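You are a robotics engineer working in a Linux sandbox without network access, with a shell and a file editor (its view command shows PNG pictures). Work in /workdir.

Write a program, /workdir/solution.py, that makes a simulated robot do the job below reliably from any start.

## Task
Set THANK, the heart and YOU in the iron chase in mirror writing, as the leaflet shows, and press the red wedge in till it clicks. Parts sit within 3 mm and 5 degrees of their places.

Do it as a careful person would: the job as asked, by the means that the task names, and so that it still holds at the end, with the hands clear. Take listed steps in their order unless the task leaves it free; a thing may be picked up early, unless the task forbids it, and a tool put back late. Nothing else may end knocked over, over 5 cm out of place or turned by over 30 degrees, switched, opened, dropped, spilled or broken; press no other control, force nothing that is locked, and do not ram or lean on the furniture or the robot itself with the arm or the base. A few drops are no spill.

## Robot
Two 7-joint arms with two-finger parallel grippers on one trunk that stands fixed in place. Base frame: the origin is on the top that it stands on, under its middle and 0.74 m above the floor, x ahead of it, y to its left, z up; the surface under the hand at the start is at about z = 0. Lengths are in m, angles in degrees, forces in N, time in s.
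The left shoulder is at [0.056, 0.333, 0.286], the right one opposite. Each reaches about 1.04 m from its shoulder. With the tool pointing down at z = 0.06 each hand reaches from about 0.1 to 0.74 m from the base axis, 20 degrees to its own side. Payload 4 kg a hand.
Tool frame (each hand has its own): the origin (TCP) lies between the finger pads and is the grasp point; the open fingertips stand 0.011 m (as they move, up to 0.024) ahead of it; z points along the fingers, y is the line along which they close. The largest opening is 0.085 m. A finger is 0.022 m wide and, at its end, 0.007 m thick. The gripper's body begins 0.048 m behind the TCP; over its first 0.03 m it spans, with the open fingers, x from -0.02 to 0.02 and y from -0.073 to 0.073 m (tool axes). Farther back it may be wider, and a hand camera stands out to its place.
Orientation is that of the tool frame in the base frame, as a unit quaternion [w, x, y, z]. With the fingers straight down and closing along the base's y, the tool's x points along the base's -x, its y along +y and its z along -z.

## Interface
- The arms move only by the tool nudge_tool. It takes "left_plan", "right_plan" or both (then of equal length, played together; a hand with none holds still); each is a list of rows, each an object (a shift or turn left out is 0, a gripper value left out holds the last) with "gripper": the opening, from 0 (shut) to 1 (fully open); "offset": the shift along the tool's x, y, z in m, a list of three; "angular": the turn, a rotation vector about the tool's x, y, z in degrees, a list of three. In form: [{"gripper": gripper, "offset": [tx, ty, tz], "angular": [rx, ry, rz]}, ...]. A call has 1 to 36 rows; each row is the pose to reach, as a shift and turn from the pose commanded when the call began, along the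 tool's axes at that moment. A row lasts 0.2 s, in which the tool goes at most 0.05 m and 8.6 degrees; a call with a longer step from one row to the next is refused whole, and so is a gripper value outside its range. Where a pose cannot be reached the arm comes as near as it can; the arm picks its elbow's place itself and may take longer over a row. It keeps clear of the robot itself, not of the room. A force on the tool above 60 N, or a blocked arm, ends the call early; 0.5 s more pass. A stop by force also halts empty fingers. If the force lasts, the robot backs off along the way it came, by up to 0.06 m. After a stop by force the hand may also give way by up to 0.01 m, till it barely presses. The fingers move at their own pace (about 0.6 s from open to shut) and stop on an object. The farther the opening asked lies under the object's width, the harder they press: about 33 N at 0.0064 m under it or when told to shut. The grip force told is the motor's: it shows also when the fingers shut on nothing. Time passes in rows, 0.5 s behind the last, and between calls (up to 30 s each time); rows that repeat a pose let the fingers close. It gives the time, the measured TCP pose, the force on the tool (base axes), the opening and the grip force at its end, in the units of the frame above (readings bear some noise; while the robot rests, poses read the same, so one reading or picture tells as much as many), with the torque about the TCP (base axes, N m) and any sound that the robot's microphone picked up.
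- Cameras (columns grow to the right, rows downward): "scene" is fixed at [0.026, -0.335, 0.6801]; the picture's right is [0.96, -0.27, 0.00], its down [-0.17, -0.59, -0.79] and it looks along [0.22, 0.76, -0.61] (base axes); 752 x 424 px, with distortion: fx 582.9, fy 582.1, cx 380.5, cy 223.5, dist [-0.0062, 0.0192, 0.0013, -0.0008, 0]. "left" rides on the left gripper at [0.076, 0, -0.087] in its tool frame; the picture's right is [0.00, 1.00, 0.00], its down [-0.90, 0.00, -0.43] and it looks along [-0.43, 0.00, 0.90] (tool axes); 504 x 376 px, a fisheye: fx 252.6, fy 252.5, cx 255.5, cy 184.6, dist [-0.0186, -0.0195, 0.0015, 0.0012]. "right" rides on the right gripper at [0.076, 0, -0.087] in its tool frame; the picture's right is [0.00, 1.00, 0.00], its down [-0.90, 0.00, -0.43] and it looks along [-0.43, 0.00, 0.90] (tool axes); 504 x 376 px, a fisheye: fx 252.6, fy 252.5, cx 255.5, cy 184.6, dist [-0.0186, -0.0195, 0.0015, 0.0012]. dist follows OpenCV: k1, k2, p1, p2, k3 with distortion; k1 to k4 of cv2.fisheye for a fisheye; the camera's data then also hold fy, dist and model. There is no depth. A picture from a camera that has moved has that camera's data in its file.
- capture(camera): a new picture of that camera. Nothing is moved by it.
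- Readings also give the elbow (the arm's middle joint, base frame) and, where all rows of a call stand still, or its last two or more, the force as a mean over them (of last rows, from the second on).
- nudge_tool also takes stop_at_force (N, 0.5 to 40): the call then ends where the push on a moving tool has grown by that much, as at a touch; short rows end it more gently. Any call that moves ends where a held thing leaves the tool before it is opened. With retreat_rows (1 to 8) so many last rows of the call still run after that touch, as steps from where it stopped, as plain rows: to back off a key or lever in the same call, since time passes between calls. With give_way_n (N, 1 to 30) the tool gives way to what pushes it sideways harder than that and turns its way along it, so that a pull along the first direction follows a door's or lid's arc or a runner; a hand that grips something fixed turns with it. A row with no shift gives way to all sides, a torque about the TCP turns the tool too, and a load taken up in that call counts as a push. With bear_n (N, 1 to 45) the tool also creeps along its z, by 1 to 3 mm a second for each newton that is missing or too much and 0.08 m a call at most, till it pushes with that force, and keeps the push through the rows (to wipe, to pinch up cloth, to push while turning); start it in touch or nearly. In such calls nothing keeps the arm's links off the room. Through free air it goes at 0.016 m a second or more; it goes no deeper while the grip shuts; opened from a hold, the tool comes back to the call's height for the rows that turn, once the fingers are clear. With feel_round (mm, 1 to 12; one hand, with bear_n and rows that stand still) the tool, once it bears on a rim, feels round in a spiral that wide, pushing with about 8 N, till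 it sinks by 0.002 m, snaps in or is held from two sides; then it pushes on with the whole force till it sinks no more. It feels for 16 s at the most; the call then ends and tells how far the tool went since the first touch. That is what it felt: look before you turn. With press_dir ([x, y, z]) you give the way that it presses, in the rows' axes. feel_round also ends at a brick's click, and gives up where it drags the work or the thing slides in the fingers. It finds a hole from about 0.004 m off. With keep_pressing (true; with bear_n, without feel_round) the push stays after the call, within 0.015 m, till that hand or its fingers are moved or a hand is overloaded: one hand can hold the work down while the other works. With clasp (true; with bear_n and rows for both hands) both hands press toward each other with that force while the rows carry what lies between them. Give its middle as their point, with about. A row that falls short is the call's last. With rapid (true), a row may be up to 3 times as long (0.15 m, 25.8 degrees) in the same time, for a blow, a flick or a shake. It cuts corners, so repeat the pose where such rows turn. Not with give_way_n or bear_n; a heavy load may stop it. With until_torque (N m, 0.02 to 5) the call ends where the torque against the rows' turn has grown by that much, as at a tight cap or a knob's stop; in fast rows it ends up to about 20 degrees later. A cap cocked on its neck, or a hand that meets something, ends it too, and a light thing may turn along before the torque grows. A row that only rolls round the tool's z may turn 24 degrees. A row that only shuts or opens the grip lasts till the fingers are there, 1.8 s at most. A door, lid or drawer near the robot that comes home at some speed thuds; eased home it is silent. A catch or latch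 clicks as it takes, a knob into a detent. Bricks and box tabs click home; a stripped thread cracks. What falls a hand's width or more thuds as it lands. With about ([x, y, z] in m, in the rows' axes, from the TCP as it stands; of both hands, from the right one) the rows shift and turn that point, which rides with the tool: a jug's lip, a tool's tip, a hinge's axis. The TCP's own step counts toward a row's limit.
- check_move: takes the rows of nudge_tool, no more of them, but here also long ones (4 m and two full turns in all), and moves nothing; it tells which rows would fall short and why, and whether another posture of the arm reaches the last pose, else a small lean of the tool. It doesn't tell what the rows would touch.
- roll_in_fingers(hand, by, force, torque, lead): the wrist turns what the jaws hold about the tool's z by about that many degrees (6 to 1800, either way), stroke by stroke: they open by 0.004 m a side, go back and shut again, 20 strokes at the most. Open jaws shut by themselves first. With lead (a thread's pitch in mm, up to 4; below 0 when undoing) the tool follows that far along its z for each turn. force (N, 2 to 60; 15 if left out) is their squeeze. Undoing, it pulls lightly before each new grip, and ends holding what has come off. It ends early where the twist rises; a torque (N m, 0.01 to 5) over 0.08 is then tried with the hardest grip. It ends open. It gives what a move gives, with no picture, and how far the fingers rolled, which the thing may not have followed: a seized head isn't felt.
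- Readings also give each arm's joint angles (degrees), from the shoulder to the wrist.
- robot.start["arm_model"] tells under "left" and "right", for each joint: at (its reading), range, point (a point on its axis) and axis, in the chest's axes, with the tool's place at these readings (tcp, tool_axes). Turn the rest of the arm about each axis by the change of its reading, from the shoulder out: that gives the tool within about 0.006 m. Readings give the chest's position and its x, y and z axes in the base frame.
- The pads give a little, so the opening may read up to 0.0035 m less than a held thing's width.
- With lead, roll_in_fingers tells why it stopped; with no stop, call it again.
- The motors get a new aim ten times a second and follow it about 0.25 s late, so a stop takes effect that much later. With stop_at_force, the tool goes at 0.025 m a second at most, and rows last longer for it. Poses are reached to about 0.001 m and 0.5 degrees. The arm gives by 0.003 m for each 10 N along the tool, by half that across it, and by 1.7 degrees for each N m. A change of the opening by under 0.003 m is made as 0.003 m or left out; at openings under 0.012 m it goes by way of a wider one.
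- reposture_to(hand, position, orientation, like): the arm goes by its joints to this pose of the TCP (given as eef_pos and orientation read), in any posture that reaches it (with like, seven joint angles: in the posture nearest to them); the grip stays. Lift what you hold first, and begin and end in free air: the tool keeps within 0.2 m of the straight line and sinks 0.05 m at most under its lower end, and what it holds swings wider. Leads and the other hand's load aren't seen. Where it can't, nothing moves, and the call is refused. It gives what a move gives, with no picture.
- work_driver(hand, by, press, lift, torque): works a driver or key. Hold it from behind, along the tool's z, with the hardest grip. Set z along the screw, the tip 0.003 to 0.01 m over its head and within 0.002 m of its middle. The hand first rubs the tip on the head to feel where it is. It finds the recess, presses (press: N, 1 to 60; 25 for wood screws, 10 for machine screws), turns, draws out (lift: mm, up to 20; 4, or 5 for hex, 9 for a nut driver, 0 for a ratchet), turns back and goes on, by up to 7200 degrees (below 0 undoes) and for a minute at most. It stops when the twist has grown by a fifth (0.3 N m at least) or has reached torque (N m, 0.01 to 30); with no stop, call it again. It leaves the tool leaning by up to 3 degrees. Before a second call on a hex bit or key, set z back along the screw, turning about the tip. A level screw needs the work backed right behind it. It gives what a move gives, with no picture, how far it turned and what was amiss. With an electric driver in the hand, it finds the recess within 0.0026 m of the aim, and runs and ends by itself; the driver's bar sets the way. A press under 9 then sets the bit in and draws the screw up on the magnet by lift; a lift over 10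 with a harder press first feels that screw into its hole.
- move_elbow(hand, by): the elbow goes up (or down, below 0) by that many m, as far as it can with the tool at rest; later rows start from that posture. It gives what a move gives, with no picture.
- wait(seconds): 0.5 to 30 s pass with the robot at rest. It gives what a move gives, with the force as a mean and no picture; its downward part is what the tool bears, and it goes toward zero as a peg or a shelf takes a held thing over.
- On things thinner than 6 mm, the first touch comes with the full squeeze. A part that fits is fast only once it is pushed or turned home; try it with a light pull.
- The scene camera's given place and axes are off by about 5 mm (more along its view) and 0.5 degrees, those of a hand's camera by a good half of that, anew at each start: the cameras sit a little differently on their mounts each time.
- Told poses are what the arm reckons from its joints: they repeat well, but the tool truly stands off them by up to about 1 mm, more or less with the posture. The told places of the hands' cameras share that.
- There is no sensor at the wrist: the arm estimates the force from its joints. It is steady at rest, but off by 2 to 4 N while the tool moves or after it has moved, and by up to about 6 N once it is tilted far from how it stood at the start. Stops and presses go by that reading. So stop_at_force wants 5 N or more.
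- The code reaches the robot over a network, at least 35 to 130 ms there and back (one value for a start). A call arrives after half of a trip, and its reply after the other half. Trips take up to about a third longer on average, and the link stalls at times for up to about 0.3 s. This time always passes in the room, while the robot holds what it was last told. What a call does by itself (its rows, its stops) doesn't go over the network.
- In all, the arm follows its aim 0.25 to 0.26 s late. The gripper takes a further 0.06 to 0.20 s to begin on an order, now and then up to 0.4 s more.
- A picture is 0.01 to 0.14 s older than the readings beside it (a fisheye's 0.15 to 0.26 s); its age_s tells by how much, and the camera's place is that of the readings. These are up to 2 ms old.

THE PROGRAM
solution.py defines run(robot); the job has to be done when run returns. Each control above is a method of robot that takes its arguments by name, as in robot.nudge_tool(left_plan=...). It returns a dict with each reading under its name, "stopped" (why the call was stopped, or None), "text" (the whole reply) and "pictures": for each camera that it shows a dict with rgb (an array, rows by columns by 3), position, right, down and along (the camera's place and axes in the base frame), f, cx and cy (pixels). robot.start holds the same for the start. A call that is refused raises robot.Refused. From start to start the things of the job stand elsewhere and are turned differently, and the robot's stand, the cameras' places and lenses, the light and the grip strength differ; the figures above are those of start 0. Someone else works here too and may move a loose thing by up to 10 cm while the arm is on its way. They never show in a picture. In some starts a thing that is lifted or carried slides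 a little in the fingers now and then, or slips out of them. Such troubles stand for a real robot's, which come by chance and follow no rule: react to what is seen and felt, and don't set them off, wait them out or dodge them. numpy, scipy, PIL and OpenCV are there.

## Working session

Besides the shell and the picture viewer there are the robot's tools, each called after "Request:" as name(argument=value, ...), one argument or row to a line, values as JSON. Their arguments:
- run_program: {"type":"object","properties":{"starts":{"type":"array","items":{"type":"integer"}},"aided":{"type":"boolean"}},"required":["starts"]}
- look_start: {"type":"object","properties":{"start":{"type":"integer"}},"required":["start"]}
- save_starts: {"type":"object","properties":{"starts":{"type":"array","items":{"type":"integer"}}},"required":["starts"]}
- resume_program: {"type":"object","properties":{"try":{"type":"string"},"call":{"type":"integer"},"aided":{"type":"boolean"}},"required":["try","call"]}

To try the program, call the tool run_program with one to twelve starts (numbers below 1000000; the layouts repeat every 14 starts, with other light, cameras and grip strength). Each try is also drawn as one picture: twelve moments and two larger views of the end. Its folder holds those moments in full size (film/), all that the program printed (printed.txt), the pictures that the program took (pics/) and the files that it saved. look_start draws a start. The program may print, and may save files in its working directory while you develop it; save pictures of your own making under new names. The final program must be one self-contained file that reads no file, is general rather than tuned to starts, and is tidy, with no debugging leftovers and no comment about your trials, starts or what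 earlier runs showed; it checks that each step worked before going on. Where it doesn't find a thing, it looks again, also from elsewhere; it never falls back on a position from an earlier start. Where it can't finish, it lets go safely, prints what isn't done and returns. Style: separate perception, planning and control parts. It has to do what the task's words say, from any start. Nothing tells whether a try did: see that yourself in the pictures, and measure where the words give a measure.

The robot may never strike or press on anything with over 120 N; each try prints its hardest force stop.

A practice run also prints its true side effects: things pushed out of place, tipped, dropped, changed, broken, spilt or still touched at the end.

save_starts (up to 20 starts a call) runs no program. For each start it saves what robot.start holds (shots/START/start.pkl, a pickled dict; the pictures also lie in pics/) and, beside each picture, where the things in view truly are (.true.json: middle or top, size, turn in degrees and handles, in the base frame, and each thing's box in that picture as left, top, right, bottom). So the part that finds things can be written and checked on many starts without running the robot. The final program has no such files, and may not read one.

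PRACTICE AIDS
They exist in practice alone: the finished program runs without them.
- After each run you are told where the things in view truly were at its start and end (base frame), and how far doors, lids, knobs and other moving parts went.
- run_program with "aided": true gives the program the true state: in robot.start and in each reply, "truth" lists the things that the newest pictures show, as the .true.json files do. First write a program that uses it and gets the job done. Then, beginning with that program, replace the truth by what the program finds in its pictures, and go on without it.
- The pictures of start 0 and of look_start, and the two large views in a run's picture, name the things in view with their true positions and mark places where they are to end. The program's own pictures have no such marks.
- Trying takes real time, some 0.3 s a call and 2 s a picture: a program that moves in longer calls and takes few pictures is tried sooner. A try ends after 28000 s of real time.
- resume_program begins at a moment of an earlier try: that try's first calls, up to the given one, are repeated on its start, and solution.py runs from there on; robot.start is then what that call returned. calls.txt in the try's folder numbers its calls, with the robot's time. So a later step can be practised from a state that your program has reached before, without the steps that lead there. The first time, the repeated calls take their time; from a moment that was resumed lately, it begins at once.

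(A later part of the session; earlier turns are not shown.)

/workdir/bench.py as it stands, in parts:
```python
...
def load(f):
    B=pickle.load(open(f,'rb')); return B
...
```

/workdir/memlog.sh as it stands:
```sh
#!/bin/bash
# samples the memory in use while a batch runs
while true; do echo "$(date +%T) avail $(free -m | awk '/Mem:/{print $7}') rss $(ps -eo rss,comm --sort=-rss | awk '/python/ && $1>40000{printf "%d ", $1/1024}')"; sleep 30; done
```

```bash
cd /workdir; python3 - <<'E'
import pickle
s,log=pickle.load(open('runs/031_start23/log.pkl','rb'))
for n,k,r in log:
    t=r.get('clock',0)
    if 505<t<514:
        print(n,t,{a:(len(b) if isinstance(b,list) else b) for a,b in k.items()}); print('   ',r['text'][:900].replace('\n',' | '))
E
```

```text
nudge_tool 505.9 {'right_plan': 2}
    clock: 505.9 | left_eef_pos: [0.2119, 0.6565, 0.2684] | left_orientation: [0.001, 0.843, 0.537, 0.002] | left_ft_force: [1.8, -1.0, 1.2] | left_ft_torque: [0.28, 0.3, 0.1] | left_gripper_width: 0.04 | left_grasp_force: 0.2 | left_joint angles: [-30.2, 10.9, 42.2, 104.4, -8.1, 67.6, 10.0] | left_elbow: [0.1289, 0.3781, 0.6981] | right_eef_pos: [0.1418, 0.3474, 0.0304] | right_orientation: [-0.015, 0.963, -0.068, -0.259] | right_ft_force: [-1.3, 0.5, 1.6] | right_ft_torque: [0.07, -0.11, -0.03] | right_gripper_width: 0.04 | right_grasp_force: 0.0 | right_joint angles: [68.3, 73.6, -6.8, 36.7, -23.4, 77.5, -72.1] | right_elbow: [0.2141, 0.0431, 0.4048] | right joints allow a turn about the tool's z of: [10.0, -50.0] | chest position: [0.0002, -0.0001, 0.2858] | chest axes: [[1.0, 0.0, 0.0], [0.0, 1.0, 0.0], [0.0, 0.0, 1.0]]
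nudge_tool 507.1 {'right_plan': 1}
    clock: 507.1 | left_eef_pos: [0.2119, 0.6565, 0.2684] | left_orientation: [0.001, 0.844, 0.537, 0.002] | left_ft_force: [1.8, -0.9, 1.2] | left_mean force: [1.84, -0.96, 1.24] | left_ft_torque: [0.26, 0.26, 0.09] | left_gripper_width: 0.04 | left_grasp_force: 0.1 | left_joint angles: [-30.2, 10.9, 42.2, 104.4, -8.1, 67.6, 10.0] | left_elbow: [0.1289, 0.3781, 0.6981] | right_eef_pos: [0.1421, 0.3476, 0.0318] | right_orientation: [-0.017, 0.963, -0.069, -0.259] | right_ft_force: [-0.4, 1.9, 2.9] | right_mean force: [-0.56, 1.26, 2.21] | right_ft_torque: [0.01, 0.03, 0.01] | right_gripper_width: 0.0281 | right_grasp_force: 35.7 | right_joint angles: [68.3, 73.4, -6.9, 36.9, -23.4, 77.4, -72.0] | right_elbow: [0.214, 0.043, 0.4069] | right joints allow a turn about the tool's z of: [20.0, -60.0] | chest position: [0.0002, -0.0001, 0.2858] | chest axes: [[1.0, 0.0, 0.0], [0.0, 1.0, 0.0], [0.0, 0.0, 1.0]]
nudge_tool 508.1 {'right_plan': 2}
    clock: 508.1 | left_eef_pos: [0.2119, 0.6565, 0.2684] | left_orientation: [0.001, 0.844, 0.537, 0.002] | left_ft_force: [1.8, -1.1, 1.1] | left_ft_torque: [0.26, 0.26, 0.1] | left_gripper_width: 0.04 | left_grasp_force: 0.0 | left_joint angles: [-30.2, 10.9, 42.2, 104.4, -8.1, 67.6, 10.0] | left_elbow: [0.1289, 0.3781, 0.6981] | right_eef_pos: [0.142, 0.3475, 0.0461] | right_orientation: [-0.015, 0.963, -0.068, -0.259] | right_ft_force: [-0.2, 1.8, 0.2] | right_ft_torque: [-0.05, -0.02, 0.01] | right_gripper_width: 0.0281 | right_grasp_force: 35.6 | right_joint angles: [68.3, 72.4, -6.8, 36.4, -23.4, 78.8, -72.8] | right_elbow: [0.213, 0.0411, 0.4141] | right hand out of reach, approached as far as the arm can: row 2 (row 2: the arm would meet the robot's body; short by 0.038 m and 0.0 degrees) | right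 joints allow a turn about the tool's z of: [0.0, -40.0] | chest position: [0.0002, -0.0001, 0.2858] | chest axes: [[1.0, 0.0, 
nudge_tool 508.9 {'right_plan': 4}
    clock: 508.9 | left_eef_pos: [0.2119, 0.6565, 0.2684] | left_orientation: [0.001, 0.843, 0.537, 0.002] | left_ft_force: [1.9, -0.9, 1.2] | left_ft_torque: [0.26, 0.28, 0.1] | left_gripper_width: 0.04 | left_grasp_force: 0.0 | left_joint angles: [-30.2, 10.9, 42.2, 104.4, -8.1, 67.6, 10.0] | left_elbow: [0.1289, 0.3781, 0.6981] | right_eef_pos: [0.1421, 0.3472, 0.0471] | right_orientation: [-0.016, 0.963, -0.069, -0.259] | right_ft_force: [-0.6, 2.0, 0.3] | right_ft_torque: [-0.06, -0.06, 0.0] | right_gripper_width: 0.0281 | right_grasp_force: 35.7 | right_joint angles: [68.3, 72.3, -6.8, 36.6, -23.4, 78.7, -72.8] | right_elbow: [0.213, 0.04, 0.4141] | right hand out of reach, approached as far as the arm can: row 1 (row 1: the arm would meet the robot's body; short by 0.012 m and 0.0 degrees) | right joints allow a turn about the tool's z of: [0.0, -40.0] | chest position: [0.0002, -0.0001, 0.2858] | chest axes: [[1.0, 0.0, 0.
```

```bash
cd /workdir; cp solution.py v/cand_032.py; pkill -f memlog.sh; nohup ./memlog.sh > v/mem32.log 2>&1 &
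```

```text
(no output)
```

Request:
run_program(
  starts=[126,127,128,129,130,131,132],
)

```text
start 126: the program ran to its end; ended at 776 s after 511 calls; force stops 0; side effects: none; picture: runs/032_start126/film.png
truly, at the start (base frame, m): letter t block middle [0.258, -0.004, 0.021], turned 74.0 degrees; letter h block middle [0.144, 0.192, 0.017], turned 111.0 degrees; letter a block middle [0.2, 0.304, 0.021], turned 112.0 degrees; letter n block middle [0.178, 0.461, 0.021], turned -108.0 degrees; letter k block middle [0.391, 0.551, 0.021], turned 169.0 degrees; heart block middle [0.338, 0.459, 0.021], turned 90.0 degrees; letter y block middle [0.272, 0.605, 0.021], turned 177.0 degrees; letter o block middle [0.17, 0.596, 0.021], turned -140.0 degrees; letter u block middle [0.23, 0.119, 0.021], turned 14.0 degrees; locking wedge middle [0.142, 0.136, 0.015], turned 114.0 degrees; letter s block middle [0.326, 0.115, 0.021], turned -87.0 degrees; letter e block middle [0.261, 0.555, 0.021], turned -2.0 degrees; wood type leaflet middle [0.5, 0.3, 0.133], turned -90.0 degrees; iron chase middle [0.256, 0.3, 0.017], turned -90.0 degrees; wood type project board middle [0.276, 0.3, 0.005], turned -90.0 degrees; yellow rainbow t-shirt middle [0.294, -0.249, 0.033], its own corners (two of the hem, then the upper outer ends) [[0.228, -0.252, 0.002], [0.284, -0.254, 0.001], [0.322, -0.347, 0.001], [0.236, -0.171, 0.006]], the middle of its top edge [0.377, -0.255, 0.002], 20% lying open
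truly, at the end (base frame, m): letter t block middle [0.257, 0.202, 0.026], turned -90.0 degrees; letter h block middle [0.257, 0.222, 0.026], turned 90.0 degrees; letter a block middle [0.257, 0.244, 0.026], turned -90.0 degrees; letter n block middle [0.257, 0.267, 0.026], turned -90.0 degrees; letter k block middle [0.257, 0.288, 0.026], turned -90.0 degrees; heart block middle [0.256, 0.312, 0.026], turned -90.0 degrees; letter y block middle [0.257, 0.336, 0.026], turned -90.0 degrees; letter o block middle [0.257, 0.358, 0.026], turned 90.0 degrees; letter u block middle [0.257, 0.378, 0.026], turned -90.0 degrees; locking wedge middle [0.257, 0.398, 0.024], turned 90.0 degrees; yellow rainbow t-shirt middle [0.294, -0.249, 0.033], its own corners (two of the hem, then the upper outer ends) [[0.228, -0.252, 0.002], [0.284, -0.254, 0.001], [0.322, -0.347, 0.001], [0.236, -0.171, 0.006]], the middle of its top edge [0.377, -0.255, 0.002], 20% lying open; letter e block middle [0.261, 0.555, 0.021], turned -2.0 degrees; iron chase middle [0.257, 0.3, 0.017], turned -90.0 degrees; wood type project board middle [0.276, 0.3, 0.005], turned -90.0 degrees
The line is set and the wedge has clicked in.

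start 127: the program ran to its end; ended at 862 s after 502 calls; force stops 0; side effects: none; picture: runs/032_start127/film.png
truly, at the start (base frame, m): letter t block middle [0.233, -0.053, 0.021], turned -177.0 degrees; letter h block middle [0.216, 0.032, 0.021], turned -9.0 degrees; letter a block middle [0.136, -0.009, 0.012], turned 122.0 degrees; letter n block middle [0.129, 0.335, 0.011], turned -51.0 degrees; letter k block middle [0.254, 0.346, 0.021], turned -91.0 degrees; heart block middle [0.333, 0.284, 0.021], turned 132.0 degrees; letter y block middle [0.133, 0.281, 0.014], turned -100.0 degrees; letter o block middle [0.137, 0.178, 0.012], turned -4.0 degrees; letter u block middle [0.201, 0.15, 0.021], turned 71.0 degrees; locking wedge middle [0.162, 0.042, 0.019], turned -9.0 degrees; letter e block middle [0.261, 0.455, 0.021], turned -2.0 degrees; wood type leaflet middle [0.5, 0.2, 0.133], turned -90.0 degrees; letter s block middle [0.326, 0.015, 0.021], turned -87.0 degrees; crystal middle [0.756, 0.456, 0.17], turned -65.0 degrees; crystal middle [0.754, 0.531, 0.18], turned -126.0 degrees; crystal middle [0.757, 0.341, 0.167], turned -157.0 degrees
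truly, at the end (base frame, m): letter t block middle [0.257, 0.102, 0.026], turned -90.0 degrees; letter h block middle [0.257, 0.122, 0.026], turned -90.0 degrees; letter a block middle [0.257, 0.144, 0.026], turned -90.0 degrees; letter n block middle [0.257, 0.167, 0.026], turned 90.0 degrees; letter k block middle [0.257, 0.188, 0.026], turned -90.0 degrees; heart block middle [0.257, 0.212, 0.026], turned -90.0 degrees; letter y block middle [0.257, 0.236, 0.026], turned -90.0 degrees; letter o block middle [0.257, 0.258, 0.026], turned -90.0 degrees; letter u block middle [0.257, 0.278, 0.026], turned -90.0 degrees; locking wedge middle [0.257, 0.298, 0.024], turned 90.0 degrees; yellow rainbow t-shirt middle [0.294, -0.349, 0.033], its own corners (two of the hem, then the upper outer ends) [[0.228, -0.352, 0.002], [0.284, -0.354, 0.001], [0.322, -0.447, 0.001], [0.236, -0.271, 0.006]], the middle of its top edge [0.377, -0.355, 0.002], 20% lying open; letter s block middle [0.326, 0.015, 0.021], turned -87.0 degrees
The line is set and the wedge has clicked in.

start 128: the program ran to its end; ended at 668 s after 439 calls; force stops 0; side effects: none; picture: runs/032_start128/film.png
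truly, at the start (base frame, m): letter t block middle [0.245, 0.01, 0.021], turned 158.0 degrees; letter h block middle [0.273, 0.08, 0.021], turned 77.0 degrees; letter a block middle [0.314, 0.3, 0.021], turned -137.0 degrees; letter n block middle [0.209, 0.539, 0.021], turned 10.0 degrees; letter k block middle [0.166, 0.571, 0.021], turned -96.0 degrees; heart block middle [0.329, 0.372, 0.021], turned -153.0 degrees; letter y block middle [0.199, 0.255, 0.021], turned 81.0 degrees; letter o block middle [0.135, 0.474, 0.01], turned -158.0 degrees; letter u block middle [0.31, 0.002, 0.021], turned 135.0 degrees; locking wedge middle [0.196, 0.193, 0.019], turned -143.0 degrees; letter s block middle [0.326, 0.115, 0.021], turned -87.0 degrees; wood type leaflet middle [0.5, 0.3, 0.133], turned -90.0 degrees; letter e block middle [0.261, 0.555, 0.021], turned -2.0 degrees; pebble middle [0.722, 0.781, 0.199], turned -150.0 degrees; crystal middle [0.754, 0.631, 0.18], turned -126.0 degrees; iron chase middle [0.256, 0.3, 0.017], turned -90.0 degrees
truly, at the end (base frame, m): letter t block middle [0.256, 0.202, 0.026], turned -90.0 degrees; letter h block middle [0.256, 0.222, 0.026], turned 90.0 degrees; letter a block middle [0.256, 0.244, 0.026], turned -90.0 degrees; letter n block middle [0.256, 0.267, 0.026], turned -90.0 degrees; letter k block middle [0.257, 0.288, 0.026], turned -90.0 degrees; heart block middle [0.257, 0.312, 0.026], turned -90.0 degrees; letter y block middle [0.257, 0.336, 0.026], turned -90.0 degrees; letter o block middle [0.257, 0.358, 0.026], turned 90.0 degrees; letter u block middle [0.257, 0.378, 0.026], turned -90.0 degrees; locking wedge middle [0.256, 0.398, 0.024], turned -90.0 degrees; yellow rainbow t-shirt middle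 [0.294, -0.249, 0.033], its own corners (two of the hem, then the upper outer ends) [[0.228, -0.252, 0.002], [0.284, -0.254, 0.001], [0.322, -0.347, 0.001], [0.236, -0.171, 0.006]], the middle of its top edge [0.377, -0.255, 0.002], 20% lying open; letter e block middle [0.261, 0.555, 0.021], turned -2.0 degrees; iron chase middle [0.256, 0.3, 0.017], turned -90.0 degrees; wood type project board middle [0.276, 0.3, 0.005], turned -90.0 degrees
The grasp of H missed.
The line is set and the wedge has clicked in.

start 129: the program ran to its end; ended at 689 s after 439 calls; force stops 0; side effects: none; picture: runs/032_start129/film.png
truly, at the start (base frame, m): letter t block middle [0.217, 0.077, 0.021], turned -33.0 degrees; letter h block middle [0.127, 0.147, 0.014], turned -106.0 degrees; letter a block middle [0.264, 0.089, 0.021], turned -134.0 degrees; letter n block middle [0.284, 0.483, 0.021], turned -132.0 degrees; letter k block middle [0.382, 0.59, 0.021], turned 65.0 degrees; heart block middle [0.342, 0.388, 0.021], turned 89.0 degrees; letter y block middle [0.309, 0.339, 0.021], turned -2.0 degrees; letter o block middle [0.222, 0.585, 0.021], turned 3.0 degrees; letter u block middle [0.391, 0.018, 0.021], turned 142.0 degrees; locking wedge middle [0.19, 0.256, 0.019], turned 22.0 degrees; wood type leaflet middle [0.504, 0.294, 0.133], turned -90.0 degrees; letter e block middle [0.261, 0.555, 0.021], turned -2.0 degrees; letter s block middle [0.326, 0.115, 0.021], turned -87.0 degrees; iron chase middle [0.256, 0.3, 0.017], turned -90.0 degrees; wood type project board middle [0.276, 0.3, 0.005], turned -90.0 degrees; crystal middle [0.757, 0.441, 0.167], turned -157.0 degrees
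truly, at the end (base frame, m): letter t block middle [0.257, 0.202, 0.026], turned -90.0 degrees; letter h block middle [0.257, 0.222, 0.026], turned -90.0 degrees; letter a block middle [0.257, 0.244, 0.026], turned -90.0 degrees; letter n block middle [0.257, 0.267, 0.026], turned 90.0 degrees; letter k block middle [0.256, 0.288, 0.026], turned -90.0 degrees; heart block middle [0.256, 0.312, 0.026], turned -90.0 degrees; letter y block middle [0.257, 0.336, 0.026], turned -90.0 degrees; letter o block middle [0.257, 0.358, 0.026], turned 90.0 degrees; letter u block middle [0.257, 0.378, 0.026], turned -90.0 degrees; locking wedge middle [0.256, 0.398, 0.024], turned -90.0 degrees; yellow rainbow t-shirt middle [0.294, -0.249, 0.033], its own corners (two of the hem, then the upper outer ends) [[0.228, -0.252, 0.002], [0.284, -0.254, 0.001], [0.322, -0.347, 0.001], [0.236, -0.171, 0.006]], the middle of its top edge [0.377, -0.255, 0.002], 20% lying open; letter e block middle [0.261, 0.555, 0.021], turned -2.0 degrees; iron chase middle [0.256, 0.3, 0.017], turned -90.0 degrees; wood type project board middle [0.276, 0.3, 0.005], turned -90.0 degrees
The line is set and the wedge has clicked in.

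start 130: the program ran to its end; ended at 756 s after 476 calls; force stops 0; side effects: none; picture: runs/032_start130/film.png
truly, at the start (base frame, m): letter t block middle [0.219, 0.056, 0.021], turned -63.0 degrees; letter h block middle [0.262, -0.042, 0.011], turned 90.0 degrees; letter a block middle [0.313, 0.19, 0.021], turned -61.0 degrees; letter n block middle [0.145, 0.571, 0.017], turned -131.0 degrees; letter k block middle [0.299, 0.597, 0.021], turned -1.0 degrees; heart block middle [0.324, 0.421, 0.021], turned 174.0 degrees; letter y block middle [0.173, 0.282, 0.021], turned -63.0 degrees; letter o block middle [0.179, 0.521, 0.021], turned 101.0 degrees; letter u block middle [0.348, -0.005, 0.021], turned 149.0 degrees; locking wedge middle [0.261, 0.14, 0.019], turned -83.0 degrees; letter s block middle [0.326, 0.115, 0.021], turned -87.0 degrees; wood type leaflet middle [0.5, 0.3, 0.133], turned -90.0 degrees; letter e block middle [0.261, 0.555, 0.021], turned -2.0 degrees; crystal middle [0.754, 0.631, 0.18], turned -126.0 degrees; crystal middle [0.756, 0.556, 0.17], turned -65.0 degrees; pebble middle [0.722, 0.781, 0.199], turned -150.0 degrees
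truly, at the end (base frame, m): letter t block middle [0.257, 0.202, 0.026], turned -90.0 degrees; letter h block middle [0.257, 0.222, 0.026], turned -90.0 degrees; letter a block middle [0.257, 0.245, 0.026], turned -90.0 degrees; letter n block middle [0.257, 0.267, 0.026], turned 90.0 degrees; letter k block middle [0.257, 0.289, 0.026], turned -90.0 degrees; heart block middle [0.257, 0.312, 0.026], turned -90.0 degrees; letter y block middle [0.257, 0.337, 0.026], turned -90.0 degrees; letter o block middle [0.257, 0.358, 0.026], turned -90.0 degrees; letter u block middle [0.257, 0.379, 0.026], turned -90.0 degrees; locking wedge middle [0.257, 0.398, 0.024], turned -90.0 degrees; yellow rainbow t-shirt middle [0.294, -0.249, 0.033], its own corners (two of the hem, then the upper outer ends) [[0.228, -0.252, 0.002], [0.284, -0.254, 0.001], [0.322, -0.347, 0.001], [0.236, -0.171, 0.006]], the middle of its top edge [0.377, -0.255, 0.002], 20% lying open; letter e block middle [0.261, 0.555, 0.021], turned -2.0 degrees; iron chase middle [0.257, 0.3, 0.017], turned -90.0 degrees; wood type project board middle [0.276, 0.3, 0.005], turned -90.0 degrees
The grasp of T missed.
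The line is set and the wedge has clicked in.

start 131: the program ran to its end; ended at 750 s after 480 calls; force stops 0; side effects: none; picture: runs/032_start131/film.png
truly, at the start (base frame, m): letter t block middle [0.117, 0.052, 0.012], turned -13.0 degrees; letter h block middle [0.278, 0.071, 0.021], turned 47.0 degrees; letter a block middle [0.368, 0.016, 0.021], turned 15.0 degrees; letter n block middle [0.273, 0.46, 0.021], turned 34.0 degrees; letter k block middle [0.198, 0.595, 0.021], turned 150.0 degrees; heart block middle [0.326, 0.485, 0.021], turned -87.0 degrees; letter y block middle [0.163, 0.323, 0.021], turned 164.0 degrees; letter o block middle [0.171, 0.478, 0.021], turned 24.0 degrees; letter u block middle [0.13, 0.197, 0.01], turned 102.0 degrees; locking wedge middle [0.171, 0.239, 0.019], turned -109.0 degrees; letter s block middle [0.326, 0.115, 0.021], turned -87.0 degrees; wood type leaflet middle [0.5, 0.3, 0.133], turned -90.0 degrees; letter e block middle [0.261, 0.555, 0.021], turned -2.0 degrees; crystal middle [0.756, 0.556, 0.17], turned -65.0 degrees; crystal middle [0.757, 0.442, 0.167], turned -157.0 degrees; crystal middle [0.753, 0.631, 0.18], turned -126.0 degrees
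truly, at the end (base frame, m): letter t block middle [0.255, 0.202, 0.026], turned -90.0 degrees; letter h block middle [0.255, 0.222, 0.026], turned 90.0 degrees; letter a block middle [0.255, 0.245, 0.026], turned -90.0 degrees; letter n block middle [0.255, 0.267, 0.026], turned 90.0 degrees; letter k block middle [0.255, 0.289, 0.026], turned -90.0 degrees; heart block middle [0.255, 0.312, 0.026], turned -90.0 degrees; letter y block middle [0.255, 0.337, 0.026], turned -90.0 degrees; letter o block middle [0.255, 0.358, 0.026], turned 90.0 degrees; letter u block middle [0.255, 0.379, 0.026], turned -90.0 degrees; locking wedge middle [0.255, 0.398, 0.024], turned -90.0 degrees; yellow rainbow t-shirt middle [0.294, -0.249, 0.033], its own corners (two of the hem, then the upper outer ends) [[0.228, -0.252, 0.002], [0.284, -0.254, 0.001], [0.322, -0.347, 0.001], [0.237, -0.171, 0.006]], the middle of its top edge [0.377, -0.255, 0.002], 20% lying open; letter e block middle [0.261, 0.555, 0.021], turned -2.0 degrees; iron chase middle [0.255, 0.3, 0.017], turned -90.0 degrees; wood type project board middle [0.276, 0.3, 0.005], turned -90.0 degrees
The line is set and the wedge has clicked in.

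start 132: the program ran to its end; ended at 787 s after 480 calls; force stops 0; side effects: none; picture: runs/032_start132/film.png
truly, at the start (base frame, m): letter t block middle [0.18, -0.043, 0.012], turned 58.0 degrees; letter h block middle [0.21, 0.142, 0.021], turned -98.0 degrees; letter a block middle [0.2, 0.249, 0.021], turned -159.0 degrees; letter n block middle [0.163, 0.448, 0.021], turned 167.0 degrees; letter k block middle [0.135, 0.382, 0.011], turned 38.0 degrees; heart block middle [0.349, 0.416, 0.021], turned -65.0 degrees; letter y block middle [0.242, 0.458, 0.021], turned 41.0 degrees; letter o block middle [0.328, 0.6, 0.021], turned -102.0 degrees; letter u block middle [0.163, 0.156, 0.021], turned 138.0 degrees; locking wedge middle [0.388, 0.0, 0.019], turned -139.0 degrees; letter s block middle [0.326, 0.115, 0.021], turned -87.0 degrees; wood type leaflet middle [0.5, 0.3, 0.133], turned -90.0 degrees; letter e block middle [0.261, 0.555, 0.021], turned -2.0 degrees; iron chase middle [0.256, 0.3, 0.017], turned -90.0 degrees; wood type project board middle [0.276, 0.3, 0.005], turned -90.0 degrees; crystal middle [0.757, 0.441, 0.167], turned -157.0 degrees
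truly, at the end (base frame, m): letter t block middle [0.255, 0.202, 0.026], turned -90.0 degrees; letter h block middle [0.255, 0.223, 0.026], turned 90.0 degrees; letter a block middle [0.255, 0.245, 0.026], turned -90.0 degrees; letter n block middle [0.255, 0.267, 0.026], turned 90.0 degrees; letter k block middle [0.255, 0.289, 0.026], turned -90.0 degrees; heart block middle [0.255, 0.312, 0.026], turned -90.0 degrees; letter y block middle [0.255, 0.337, 0.026], turned -90.0 degrees; letter o block middle [0.255, 0.358, 0.026], turned 90.0 degrees; letter u block middle [0.255, 0.379, 0.026], turned -90.0 degrees; locking wedge middle [0.256, 0.398, 0.024], turned -90.0 degrees; yellow rainbow t-shirt middle [0.294, -0.249, 0.033], its own corners (two of the hem, then the upper outer ends) [[0.228, -0.252, 0.002], [0.284, -0.254, 0.001], [0.322, -0.347, 0.001], [0.236, -0.171, 0.006]], the middle of its top edge [0.377, -0.255, 0.002], 20% lying open; letter e block middle [0.261, 0.555, 0.021], turned -2.0 degrees; iron chase middle [0.256, 0.3, 0.017], turned -90.0 degrees; wood type project board middle [0.276, 0.3, 0.005], turned -90.0 degrees
The line is set and the wedge has clicked in.
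```

Request:
run_program(
  starts=[133,134,135,136,137,138,139],
)

```text
start 133: the program ran to its end; ended at 1011 s after 571 calls; force stops 0; side effects: none; picture: runs/033_start133/film.png
truly, at the start (base frame, m): letter t block middle [0.242, -0.056, 0.021], turned 24.0 degrees; letter h block middle [0.141, 0.173, 0.016], turned 105.0 degrees; letter a block middle [0.129, 0.058, 0.014], turned -81.0 degrees; letter n block middle [0.211, 0.535, 0.011], turned 120.0 degrees; letter k block middle [0.143, 0.232, 0.012], turned -11.0 degrees; heart block middle [0.334, 0.248, 0.021], turned -132.0 degrees; letter y block middle [0.134, 0.298, 0.011], turned -118.0 degrees; letter o block middle [0.201, 0.389, 0.021], turned 136.0 degrees; letter u block middle [0.241, 0.022, 0.021], turned -71.0 degrees; locking wedge middle [0.131, 0.097, 0.009], turned 11.0 degrees; letter s block middle [0.326, 0.015, 0.021], turned -87.0 degrees; wood type leaflet middle [0.5, 0.2, 0.133], turned -90.0 degrees; letter e block middle [0.261, 0.455, 0.021], turned -2.0 degrees; crystal middle [0.756, 0.456, 0.17], turned -65.0 degrees; iron chase middle [0.256, 0.2, 0.017], turned -90.0 degrees; crystal middle [0.754, 0.531, 0.18], turned -126.0 degrees
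truly, at the end (base frame, m): letter t block middle [0.256, 0.102, 0.026], turned -90.0 degrees; letter h block middle [0.256, 0.122, 0.026], turned 90.0 degrees; letter a block middle [0.256, 0.145, 0.026], turned -90.0 degrees; letter n block middle [0.256, 0.167, 0.026], turned 90.0 degrees; letter k block middle [0.256, 0.189, 0.026], turned -90.0 degrees; heart block middle [0.255, 0.212, 0.026], turned -90.0 degrees; letter y block middle [0.256, 0.236, 0.026], turned -90.0 degrees; letter o block middle [0.256, 0.258, 0.026], turned 90.0 degrees; letter u block middle [0.256, 0.278, 0.026], turned -90.0 degrees; locking wedge middle [0.256, 0.298, 0.024], turned -90.0 degrees; yellow rainbow t-shirt middle [0.294, -0.349, 0.033], its own corners (two of the hem, then the upper outer ends) [[0.228, -0.352, 0.002], [0.284, -0.354, 0.001], [0.322, -0.447, 0.001], [0.236, -0.271, 0.006]], the middle of its top edge [0.377, -0.355, 0.002], 20% lying open; letter e block middle [0.261, 0.455, 0.021], turned -2.0 degrees; letter s block middle [0.326, 0.015, 0.021], turned -87.0 degrees
The line is set and the wedge has clicked in.

start 134: the program ran to its end; ended at 730 s after 464 calls; force stops 0; side effects: none; picture: runs/033_start134/film.png
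truly, at the start (base frame, m): letter t block middle [0.239, -0.103, 0.021], turned -97.0 degrees; letter h block middle [0.13, 0.123, 0.011], turned 176.0 degrees; letter a block middle [0.14, 0.008, 0.016], turned 43.0 degrees; letter n block middle [0.374, 0.467, 0.021], turned -57.0 degrees; letter k block middle [0.183, 0.361, 0.021], turned 5.0 degrees; heart block middle [0.33, 0.299, 0.021], turned -50.0 degrees; letter y block middle [0.324, 0.425, 0.021], turned 33.0 degrees; letter o block middle [0.245, 0.398, 0.021], turned -75.0 degrees; letter u block middle [0.289, -0.03, 0.021], turned -119.0 degrees; locking wedge middle [0.173, 0.295, 0.019], turned 128.0 degrees; letter s block middle [0.326, 0.015, 0.021], turned -87.0 degrees; wood type leaflet middle [0.5, 0.2, 0.133], turned -90.0 degrees; pebble middle [0.722, 0.681, 0.199], turned -150.0 degrees; pebble middle [0.722, 0.68, 0.182], turned 140.0 degrees; pebble jar lid middle [0.75, 0.69, 0.265], turned -90.0 degrees; pebble middle [0.722, 0.68, 0.166], turned 70.0 degrees
truly, at the end (base frame, m): letter t block middle [0.256, 0.102, 0.026], turned -90.0 degrees; letter h block middle [0.256, 0.123, 0.026], turned -90.0 degrees; letter a block middle [0.256, 0.145, 0.026], turned -90.0 degrees; letter n block middle [0.256, 0.167, 0.026], turned 90.0 degrees; letter k block middle [0.256, 0.189, 0.026], turned -90.0 degrees; heart block middle [0.256, 0.212, 0.026], turned -90.0 degrees; letter y block middle [0.257, 0.237, 0.026], turned -90.0 degrees; letter o block middle [0.256, 0.258, 0.026], turned -90.0 degrees; letter u block middle [0.256, 0.278, 0.026], turned -90.0 degrees; locking wedge middle [0.256, 0.298, 0.024], turned 89.0 degrees; yellow rainbow t-shirt middle [0.294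, -0.349, 0.033], its own corners (two of the hem, then the upper outer ends) [[0.228, -0.352, 0.002], [0.284, -0.354, 0.001], [0.322, -0.447, 0.001], [0.236, -0.271, 0.006]], the middle of its top edge [0.377, -0.355, 0.002], 20% lying open; letter e block middle [0.261, 0.455, 0.021], turned -2.0 degrees; letter s block middle [0.326, 0.015, 0.021], turned -87.0 degrees
The grasp of T missed.
The line is set and the wedge has clicked in.

start 135: the program ran to its end; ended at 769 s after 455 calls; force stops 0; side effects: none; picture: runs/033_start135/film.png
truly, at the start (base frame, m): letter t block middle [0.127, 0.008, 0.012], turned 170.0 degrees; letter h block middle [0.13, 0.348, 0.011], turned -11.0 degrees; letter a block middle [0.324, 0.074, 0.021], turned -103.0 degrees; letter n block middle [0.2, 0.337, 0.021], turned -177.0 degrees; letter k block middle [0.2, 0.148, 0.021], turned -12.0 degrees; heart block middle [0.351, 0.167, 0.021], turned -71.0 degrees; letter y block middle [0.28, 0.454, 0.021], turned -144.0 degrees; letter o block middle [0.185, 0.428, 0.021], turned 99.0 degrees; letter u block middle [0.296, 0.016, 0.021], turned -72.0 degrees; locking wedge middle [0.392, 0.012, 0.019], turned -128.0 degrees; letter s block middle [0.326, 0.115, 0.021], turned -87.0 degrees; wood type leaflet middle [0.5, 0.3, 0.133], turned -90.0 degrees; crystal middle [0.756, 0.556, 0.17], turned -65.0 degrees; crystal middle [0.757, 0.441, 0.167], turned -157.0 degrees; crystal middle [0.754, 0.631, 0.18], turned -126.0 degrees; letter e block middle [0.261, 0.555, 0.021], turned -2.0 degrees
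truly, at the end (base frame, m): letter t block middle [0.256, 0.202, 0.026], turned -90.0 degrees; letter h block middle [0.256, 0.222, 0.026], turned 90.0 degrees; letter a block middle [0.256, 0.244, 0.026], turned -90.0 degrees; letter n block middle [0.256, 0.267, 0.026], turned -90.0 degrees; letter k block middle [0.256, 0.288, 0.026], turned -90.0 degrees; heart block middle [0.256, 0.312, 0.026], turned -90.0 degrees; letter y block middle [0.256, 0.336, 0.026], turned -90.0 degrees; letter o block middle [0.256, 0.358, 0.026], turned 90.0 degrees; letter u block middle [0.256, 0.378, 0.026], turned -90.0 degrees; locking wedge middle [0.256, 0.398, 0.024], turned -90.0 degrees; yellow rainbow t-shirt middle [0.294, -0.249, 0.033], its own corners (two of the hem, then the upper outer ends) [[0.228, -0.252, 0.002], [0.284, -0.254, 0.001], [0.322, -0.347, 0.001], [0.236, -0.171, 0.006]], the middle of its top edge [0.377, -0.255, 0.002], 20% lying open; letter e block middle [0.261, 0.555, 0.021], turned -2.0 degrees; iron chase middle [0.256, 0.3, 0.017], turned -90.0 degrees; wood type project board middle [0.276, 0.3, 0.005], turned -90.0 degrees
Going on after a mishap: the arm was stopped on its way.
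Going on after a mishap: H slipped out of the fingers.
Going on after a mishap: Y slipped out of the fingers.
The line is set and the wedge has clicked in.

start 136: the program ran to its end; ended at 742 s after 492 calls; force stops 0; side effects: none; picture: runs/033_start136/film.png
truly, at the start (base frame, m): letter t block middle [0.202, 0.071, 0.021], turned 148.0 degrees; letter h block middle [0.302, 0.071, 0.021], turned -5.0 degrees; letter a block middle [0.201, 0.146, 0.021], turned -155.0 degrees; letter n block middle [0.169, 0.35, 0.021], turned 18.0 degrees; letter k block middle [0.161, 0.294, 0.021], turned -99.0 degrees; heart block middle [0.355, 0.475, 0.021], turned 142.0 degrees; letter y block middle [0.39, 0.619, 0.018], turned -150.0 degrees; letter o block middle [0.236, 0.483, 0.021], turned -161.0 degrees; letter u block middle [0.295, -0.035, 0.01], turned -56.0 degrees; locking wedge middle [0.332, 0.004, 0.019], turned 164.0 degrees; letter s block middle [0.326, 0.115, 0.021], turned -87.0 degrees; letter e block middle [0.261, 0.555, 0.021], turned -2.0 degrees; crystal middle [0.754, 0.631, 0.18], turned -126.0 degrees; pebble middle [0.722, 0.781, 0.199], turned -150.0 degrees; crystal middle [0.756, 0.556, 0.17], turned -65.0 degrees; pebble middle [0.722, 0.78, 0.182], turned 140.0 degrees
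truly, at the end (base frame, m): letter t block middle [0.256, 0.202, 0.026], turned -90.0 degrees; letter h block middle [0.256, 0.222, 0.026], turned 90.0 degrees; letter a block middle [0.256, 0.244, 0.026], turned -90.0 degrees; letter n block middle [0.256, 0.267, 0.026], turned 90.0 degrees; letter k block middle [0.256, 0.288, 0.026], turned -90.0 degrees; heart block middle [0.255, 0.312, 0.026], turned -90.0 degrees; letter y block middle [0.256, 0.336, 0.026], turned -90.0 degrees; letter o block middle [0.256, 0.359, 0.026], turned 90.0 degrees; letter u block middle [0.256, 0.379, 0.026], turned -90.0 degrees; locking wedge middle [0.256, 0.398, 0.024], turned -90.0 degrees; yellow rainbow t-shirt middle [0.294, -0.249, 0.033], its own corners (two of the hem, then the upper outer ends) [[0.228, -0.252, 0.002], [0.284, -0.254, 0.001], [0.322, -0.347, 0.001], [0.236, -0.171, 0.006]], the middle of its top edge [0.377, -0.255, 0.002], 20% lying open; letter e block middle [0.261, 0.555, 0.021], turned -2.0 degrees; iron chase middle [0.256, 0.3, 0.017], turned -90.0 degrees; wood type project board middle [0.276, 0.3, 0.005], turned -90.0 degrees
Going on after a mishap: U slipped out of the fingers.
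The line is set and the wedge has clicked in.

start 137: the program ran to its end; ended at 675 s after 437 calls; force stops 0; side effects: none; picture: runs/033_start137/film.png
truly, at the start (base frame, m): letter t block middle [0.255, 0.005, 0.021], turned -36.0 degrees; letter h block middle [0.395, 0.009, 0.021], turned 137.0 degrees; letter a block middle [0.144, 0.184, 0.016], turned -92.0 degrees; letter n block middle [0.348, 0.623, 0.016], turned -177.0 degrees; letter k block middle [0.294, 0.604, 0.021], turned 108.0 degrees; heart block middle [0.326, 0.485, 0.021], turned -87.0 degrees; letter y block middle [0.181, 0.295, 0.021], turned 145.0 degrees; letter o block middle [0.183, 0.608, 0.021], turned -113.0 degrees; letter u block middle [0.35, -0.006, 0.021], turned -85.0 degrees; locking wedge middle [0.246, 0.116, 0.019], turned -160.0 degrees; letter s block middle [0.326, 0.115, 0.021], turned -87.0 degrees; wood type leaflet middle [0.5, 0.3, 0.133], turned -90.0 degrees; letter e block middle [0.261, 0.555, 0.021], turned -2.0 degrees; yellow rainbow t-shirt middle [0.294, -0.249, 0.033], its own corners (two of the hem, then the upper outer ends) [[0.228, -0.252, 0.002], [0.284, -0.254, 0.001], [0.322, -0.347, 0.001], [0.236, -0.171, 0.006]], the middle of its top edge [0.377, -0.255, 0.002], 20% lying open; iron chase middle [0.256, 0.3, 0.017], turned -90.0 degrees; wood type project board middle [0.276, 0.3, 0.005], turned -90.0 degrees
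truly, at the end (base frame, m): letter t block middle [0.257, 0.202, 0.026], turned -90.0 degrees; letter h block middle [0.257, 0.222, 0.026], turned -90.0 degrees; letter a block middle [0.257, 0.244, 0.026], turned -90.0 degrees; letter n block middle [0.257, 0.267, 0.026], turned -90.0 degrees; letter k block middle [0.257, 0.288, 0.026], turned -90.0 degrees; heart block middle [0.257, 0.312, 0.026], turned -90.0 degrees; letter y block middle [0.257, 0.336, 0.026], turned -90.0 degrees; letter o block middle [0.256, 0.357, 0.026], turned 90.0 degrees; letter u block middle [0.256, 0.378, 0.026], turned -90.0 degrees; locking wedge middle [0.256, 0.398, 0.024], turned -90.0 degrees; yellow rainbow t-shirt middle [0.294, -0.249, 0.033], its own corners (two of the hem, then the upper outer ends) [[0.228, -0.252, 0.002], [0.284, -0.254, 0.001], [0.322, -0.347, 0.001], [0.236, -0.171, 0.006]], the middle of its top edge [0.377, -0.255, 0.002], 20% lying open; letter e block middle [0.261, 0.555, 0.021], turned -2.0 degrees; iron chase middle [0.257, 0.3, 0.017], turned -90.0 degrees; wood type project board middle [0.276, 0.3, 0.005], turned -90.0 degrees
The grasp of heart missed.
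The line is set and the wedge has clicked in.

start 138: the program ran to its end; ended at 699 s after 448 calls; force stops 0; side effects: none; picture: runs/033_start138/film.png
truly, at the start (base frame, m): letter t block middle [0.218, 0.012, 0.021], turned -25.0 degrees; letter h block middle [0.177, 0.275, 0.021], turned 25.0 degrees; letter a block middle [0.127, 0.083, 0.012], turned -146.0 degrees; letter n block middle [0.196, 0.399, 0.021], turned -134.0 degrees; letter k block middle [0.199, 0.217, 0.021], turned 152.0 degrees; heart block middle [0.37, 0.52, 0.021], turned 30.0 degrees; letter y block middle [0.312, 0.593, 0.021], turned 134.0 degrees; letter o block middle [0.175, 0.344, 0.021], turned 42.0 degrees; letter u block middle [0.214, 0.092, 0.021], turned -71.0 degrees; locking wedge middle [0.224, 0.154, 0.019], turned -114.0 degrees; letter s block middle [0.326, 0.115, 0.021], turned -87.0 degrees; wood type leaflet middle [0.5, 0.3, 0.133], turned -90.0 degrees; letter e block middle [0.261, 0.555, 0.021], turned -2.0 degrees; crystal middle [0.756, 0.556, 0.17], turned -65.0 degrees; crystal middle [0.757, 0.441, 0.167], turned -157.0 degrees; iron chase middle [0.256, 0.3, 0.017], turned -90.0 degrees
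truly, at the end (base frame, m): letter t block middle [0.257, 0.202, 0.026], turned -90.0 degrees; letter h block middle [0.257, 0.222, 0.026], turned 90.0 degrees; letter a block middle [0.256, 0.244, 0.026], turned -90.0 degrees; letter n block middle [0.256, 0.267, 0.026], turned 90.0 degrees; letter k block middle [0.256, 0.288, 0.026], turned -90.0 degrees; heart block middle [0.256, 0.312, 0.026], turned -90.0 degrees; letter y block middle [0.256, 0.336, 0.026], turned -90.0 degrees; letter o block middle [0.257, 0.358, 0.026], turned -90.0 degrees; letter u block middle [0.257, 0.378, 0.026], turned -90.0 degrees; locking wedge middle [0.256, 0.398, 0.024], turned -90.0 degrees; yellow rainbow t-shirt middle [0.294, -0.249, 0.033], its own corners (two of the hem, then the upper outer ends) [[0.228, -0.252, 0.002], [0.284, -0.254, 0.001], [0.322, -0.347, 0.001], [0.236, -0.171, 0.006]], the middle of its top edge [0.377, -0.255, 0.002], 20% lying open; letter e block middle [0.261, 0.555, 0.021], turned -2.0 degrees; iron chase middle [0.256, 0.3, 0.017], turned -90.0 degrees; wood type project board middle [0.276, 0.3, 0.005], turned -90.0 degrees
The line is set and the wedge has clicked in.

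start 139: the program ran to its end; ended at 568 s after 393 calls; force stops 0; side effects: none; picture: runs/033_start139/film.png
truly, at the start (base frame, m): letter t block middle [0.16, 0.035, 0.021], turned 139.0 degrees; letter h block middle [0.228, 0.087, 0.021], turned 27.0 degrees; letter a block middle [0.319, -0.007, 0.021], turned -105.0 degrees; letter n block middle [0.18, 0.623, 0.017], turned -135.0 degrees; letter k block middle [0.174, 0.355, 0.021], turned -33.0 degrees; heart block middle [0.329, 0.436, 0.021], turned 150.0 degrees; letter y block middle [0.323, 0.598, 0.021], turned 159.0 degrees; letter o block middle [0.165, 0.411, 0.021], turned 71.0 degrees; letter u block middle [0.194, 0.266, 0.021], turned -106.0 degrees; locking wedge middle [0.189, 0.172, 0.019], turned 132.0 degrees; letter s block middle [0.326, 0.115, 0.021], turned -87.0 degrees; letter e block middle [0.261, 0.555, 0.021], turned -2.0 degrees; wood type leaflet middle [0.5, 0.3, 0.133], turned -90.0 degrees; iron chase middle [0.256, 0.3, 0.017], turned -90.0 degrees; wood type project board middle [0.276, 0.3, 0.005], turned -90.0 degrees; yellow rainbow t-shirt middle [0.294, -0.249, 0.033], its own corners (two of the hem, then the upper outer ends) [[0.228, -0.252, 0.002], [0.284, -0.254, 0.001], [0.322, -0.347, 0.001], [0.236, -0.171, 0.006]], the middle of its top edge [0.377, -0.255, 0.002], 20% lying open
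truly, at the end (base frame, m): letter t block middle [0.257, 0.202, 0.026], turned -90.0 degrees; letter h block middle [0.257, 0.222, 0.026], turned 90.0 degrees; letter a block middle [0.257, 0.244, 0.026], turned -90.0 degrees; letter n block middle [0.257, 0.267, 0.026], turned -90.0 degrees; letter k block middle [0.257, 0.288, 0.026], turned -90.0 degrees; heart block middle [0.257, 0.312, 0.026], turned -90.0 degrees; letter y block middle [0.257, 0.336, 0.026], turned -90.0 degrees; letter o block middle [0.257, 0.358, 0.026], turned -90.0 degrees; letter u block middle [0.256, 0.378, 0.026], turned -90.0 degrees; locking wedge middle [0.256, 0.398, 0.024], turned 90.0 degrees; yellow rainbow t-shirt middle [0.294, -0.249, 0.033], its own corners (two of the hem, then the upper outer ends) [[0.228, -0.252, 0.002], [0.284, -0.254, 0.001], [0.322, -0.347, 0.001], [0.236, -0.171, 0.006]], the middle of its top edge [0.377, -0.255, 0.002], 20% lying open; letter e block middle [0.261, 0.555, 0.021], turned -2.0 degrees; iron chase middle [0.256, 0.3, 0.017], turned -90.0 degrees
The line is set and the wedge has clicked in.
```

```bash
cd /workdir; sort -k3 -n v/mem32.log | head -3; ls runs/032_start128/pics | head -8; ls runs/032_start128/pics | wc -l; cat calls.py | head -20
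```

```text
16:34:16 avail 2380 rss 229 229 221 218 218 218 218 
16:38:16 avail 2384 rss 232 231 221 219 218 216 214 
16:39:16 avail 2384 rss 231 223 223 219 218 216 214 
000_left.json
000_left.png
000_right.json
000_right.png
000_scene.json
000_scene.png
010_left.json
010_left.png
156
from dv import *
run,t0,t1=sys.argv[1],float(sys.argv[2]),float(sys.argv[3])
start,log=pickle.load(open(f'/workdir/runs/{run}/log.pkl','rb'))
for i,(n,k,r) in enumerate(log):
    if n=='nudge_tool' and t0<=r['clock']<=t1:
        s='left' if 'left_plan' in k else 'right'; p=rpose(r,s)
        print(i+1,round(r['clock'],1),s[0],len(k[s+'_plan']),{a:np.round(b,2).tolist() for a,b in k.items() if 'plan' not in a},mm(p.p),'z',p.R[:,2].round(2),'y',p.R[:,1].round(1),'F',np.round(r[s+'_ft_force'],1),'T',np.round(r[s+'_ft_torque'],2),'w',mm(r[s+'_gripper_width']),r.get('heard',''),str(r['stopped'] or '')[:int(sys.argv[4]) if len(sys.argv)>4 else 0])
        if 'bear_n' in k and len(sys.argv)>4: print('    ',r['text'][:int(sys.argv[4])].replace('\n',' '))
```

```bash
cd /workdir; pkill -f memlog.sh; python3 - <<'E'
import re,json,glob,os,numpy as np
for run in ('032_start128','032_start130','033_start134','033_start137'):
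    L=[l.split() for l in open(f'runs/{run}/calls.txt')]
    caps=[(int(l[0]),float(l[1])) for l in L if l[3]=='capture']
    pos={}
    for f in glob.glob(f'runs/{run}/pics/*.json'):
        n=int(os.path.basename(f).split('_')[0]); j=json.load(open(f)); pos[n]=(f,j)
    ks=sorted(k for k in pos if k>0)
    print(run,len(caps),len(ks),ks[:5],caps[:5])
    for a,b in zip(ks,ks[1:]):
        pa,pb=(np.array(pos[k][1]['position']) for k in (a,b))
        if np.linalg.norm(pa-pb)<0.012: print('  same place',os.path.basename(pos[a][0]),os.path.basename(pos[b][0]),pa.round(3))
E
```

```text
032_start128 75 75 [10, 13, 17, 21, 24] [(8, 14.3), (11, 16.6), (14, 20.2), (17, 25.7), (20, 29.2)]
  same place 085_right.json 095_right.json [0.258 0.279 0.177]
  same place 103_right.json 111_right.json [0.292 0.153 0.176]
  same place 124_right.json 134_right.json [0.257 0.299 0.177]
  same place 147_right.json 157_right.json [0.257 0.321 0.177]
  same place 175_left.json 182_left.json [ 0.294 -0.017  0.169]
  same place 197_right.json 207_right.json [0.258 0.343 0.177]
  same place 224_left.json 230_left.json [ 0.302 -0.005  0.169]
  same place 245_right.json 255_right.json [0.255 0.365 0.177]
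  same place 268_right.json 277_right.json [0.257 0.364 0.193]
  same place 291_right.json 298_right.json [0.201 0.18  0.17 ]
  same place 311_right.json 321_right.json [0.258 0.411 0.179]
  same place 347_left.json 354_left.json [0.12  0.597 0.089]
  same place 372_right.json 379_right.json [0.302 0.17  0.089]
  same place 394_right.json 404_right.json [0.257 0.424 0.184]
  same place 416_right.json 426_right.json [0.257 0.445 0.185]
  same place 448_right.json 456_right.json [0.256 0.453 0.191]
  same place 456_right.json 460_right.json [0.257 0.453 0.197]
032_start130 77 77 [10, 13, 17, 21, 24] [(8, 14.9), (11, 17.4), (14, 21.1), (17, 26.8), (20, 30.4)]
  same place 060_right.json 068_right.json [0.184 0.127 0.176]
  same place 083_right.json 090_right.json [0.224 0.172 0.17 ]
  same place 105_right.json 116_right.json [0.258 0.282 0.176]
  same place 139_right.json 146_right.json [0.405 0.099 0.171]
  same place 163_right.json 170_right.json [0.322 0.06  0.091]
  same place 192_right.json 202_right.json [0.258 0.3   0.175]
  same place 214_right.json 224_right.json [0.258 0.323 0.176]
  same place 240_left.json 247_left.json [0.238 0.019 0.145]
  same place 262_right.json 271_right.json [0.259 0.344 0.177]
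  same place 288_left.json 294_left.json [0.33  0.1   0.169]
  same place 309_right.json 318_right.json [0.257 0.367 0.177]
  same place 335_left.json 342_left.json [ 0.223 -0.006  0.169]
  same place 358_right.json 367_right.json [0.256 0.389 0.179]
  same place 379_right.json 389_right.json [0.258 0.391 0.193]
  same place 406_left.json 412_left.json [0.136 0.018 0.15 ]
  same place 428_right.json 437_right.json [0.255 0.425 0.186]
  same place 450_right.json 459_right.json [0.258 0.446 0.186]
  same place 481_right.json 489_right.json [0.257 0.456 0.19 ]
  same place 489_right.json 493_right.json [0.257 0.453 0.197]
033_start134 78 78 [10, 13, 17, 20, 24] [(8, 14.3), (11, 16.7), (14, 19.4), (17, 23.7), (20, 26.8)]
  same place 063_left.json 071_left.json [ 0.231 -0.176  0.175]
  same place 110_right.json 117_right.json [0.188 0.171 0.189]
  same place 140_left.json 147_left.json [ 0.314 -0.072  0.197]
  same place 161_left.json 168_left.json [ 0.173 -0.145  0.17 ]
  same place 191_right.json 201_right.json [0.258 0.18  0.176]
  same place 217_left.json 226_left.json [0.257 0.049 0.175]
  same place 242_right.json 248_right.json [ 0.293 -0.056  0.121]
  same place 262_right.json 271_right.json [0.258 0.222 0.178]
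  same place 287_left.json 297_left.json [0.254 0.085 0.169]
  same place 310_left.json 316_left.json [ 0.248 -0.084  0.12 ]
  same place 331_right.json 340_right.json [0.258 0.267 0.176]
  same place 352_right.json 362_right.json [0.256 0.289 0.177]
  same place 378_left.json 384_left.json [ 0.163 -0.045  0.17 ]
  same place 400_right.json 409_right.json [0.256 0.313 0.177]
  same place 421_right.json 431_right.json [0.256 0.313 0.193]
  same place 443_right.json 452_right.json [0.254 0.355 0.177]
  same place 474_right.json 483_right.json [0.256 0.354 0.192]
033_start137 69 69 [10, 13, 17, 21, 24] [(8, 14.8), (11, 17.2), (14, 21.0), (17, 26.7), (20, 30.5)]
  same place 071_right.json 081_right.json [0.257 0.282 0.177]
  same place 102_right.json 108_right.json [0.258 0.334 0.124]
  same place 132_right.json 139_right.json [0.187 0.228 0.17 ]
  same place 153_right.json 163_right.json [0.257 0.324 0.177]
  same place 185_left.json 191_left.json [0.242 0.046 0.122]
  same place 207_right.json 216_right.json [0.258 0.347 0.176]
  same place 234_left.json 240_left.json [0.117 0.023 0.169]
  same place 256_right.json 266_right.json [0.257 0.369 0.176]
  same place 282_left.json 289_left.json [ 0.225 -0.004  0.17 ]
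  same place 295_right.json 303_right.json [0.255 0.099 0.175]
  same place 315_right.json 325_right.json [0.258 0.391 0.176]
  same place 337_right.json 347_right.json [0.258 0.415 0.177]
  same place 364_left.json 370_left.json [0.12  0.022 0.173]
  same place 386_right.json 395_right.json [0.256 0.427 0.185]
  same place 408_right.json 417_right.json [0.257 0.434 0.195]
  same place 439_right.json 448_right.json [0.258 0.455 0.192]
  same place 448_right.json 452_right.json [0.256 0.455 0.197]
```

```bash
cd /workdir; python3 - <<'E'
import cv2,numpy as np
P=[('032_start128','103_right','111_right'),('032_start130','060_right','068_right'),('033_start134','063_left','071_left'),('033_start137','295_right','303_right')]
rows=[]
for r,a,b in P:
    ims=[]
    for n in (a,b):
        im=cv2.imread(f'runs/{r}/pics/{n}.png')[40:290,80:430].copy(); cv2.putText(im,f'{r[-3:]} {n}',(4,14),0,0.5,(0,255,255),1); ims.append(im)
    rows.append(np.hstack(ims))
cv2.imwrite('v/miss.png',np.vstack([np.hstack(rows[:2]),np.hstack(rows[2:])]))
E
for x in 032_start128:100,110 032_start130:56,67 033_start134:59,70 033_start137:283,294; do echo $x; sed -n "${x#*:}p" runs/${x%:*}/calls.txt | tr '\n' ';'; echo; done
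```

```text
032_start128:100,110
100 178.9 s nudge_tool;101 178.9 s check_move;102 180.7 s nudge_tool;103 180.8 s capture;104 182.2 s nudge_tool;105 183.9 s nudge_tool;106 184.9 s nudge_tool;107 186.1 s nudge_tool;108 187.2 s nudge_tool;109 188.2 s nudge_tool;110 189.2 s nudge_tool;
032_start130:56,67
56 114.1 s capture;57 120.2 s nudge_tool;58 120.4 s check_move;59 120.5 s check_move;60 124.2 s nudge_tool;61 124.3 s capture;62 126.6 s nudge_tool;63 129.0 s nudge_tool;64 130.0 s nudge_tool;65 131.0 s nudge_tool;66 132.0 s nudge_tool;67 132.2 s check_move;
033_start134:59,70
59 114.8 s check_move;60 117.4 s nudge_tool;61 117.4 s capture;62 120.8 s check_move;63 126.6 s nudge_tool;64 126.6 s capture;65 130.2 s check_move;66 134.0 s nudge_tool;67 134.1 s capture;68 137.7 s check_move;69 140.4 s nudge_tool;70 140.5 s check_move;
033_start137:283,294
283 455.8 s nudge_tool;284 457.1 s nudge_tool;285 458.1 s nudge_tool;286 459.1 s nudge_tool;287 460.5 s nudge_tool;288 460.6 s capture;289 461.6 s check_move;290 461.7 s check_move;291 466.3 s nudge_tool;292 466.4 s capture;293 469.8 s nudge_tool;294 472.2 s nudge_tool;
```

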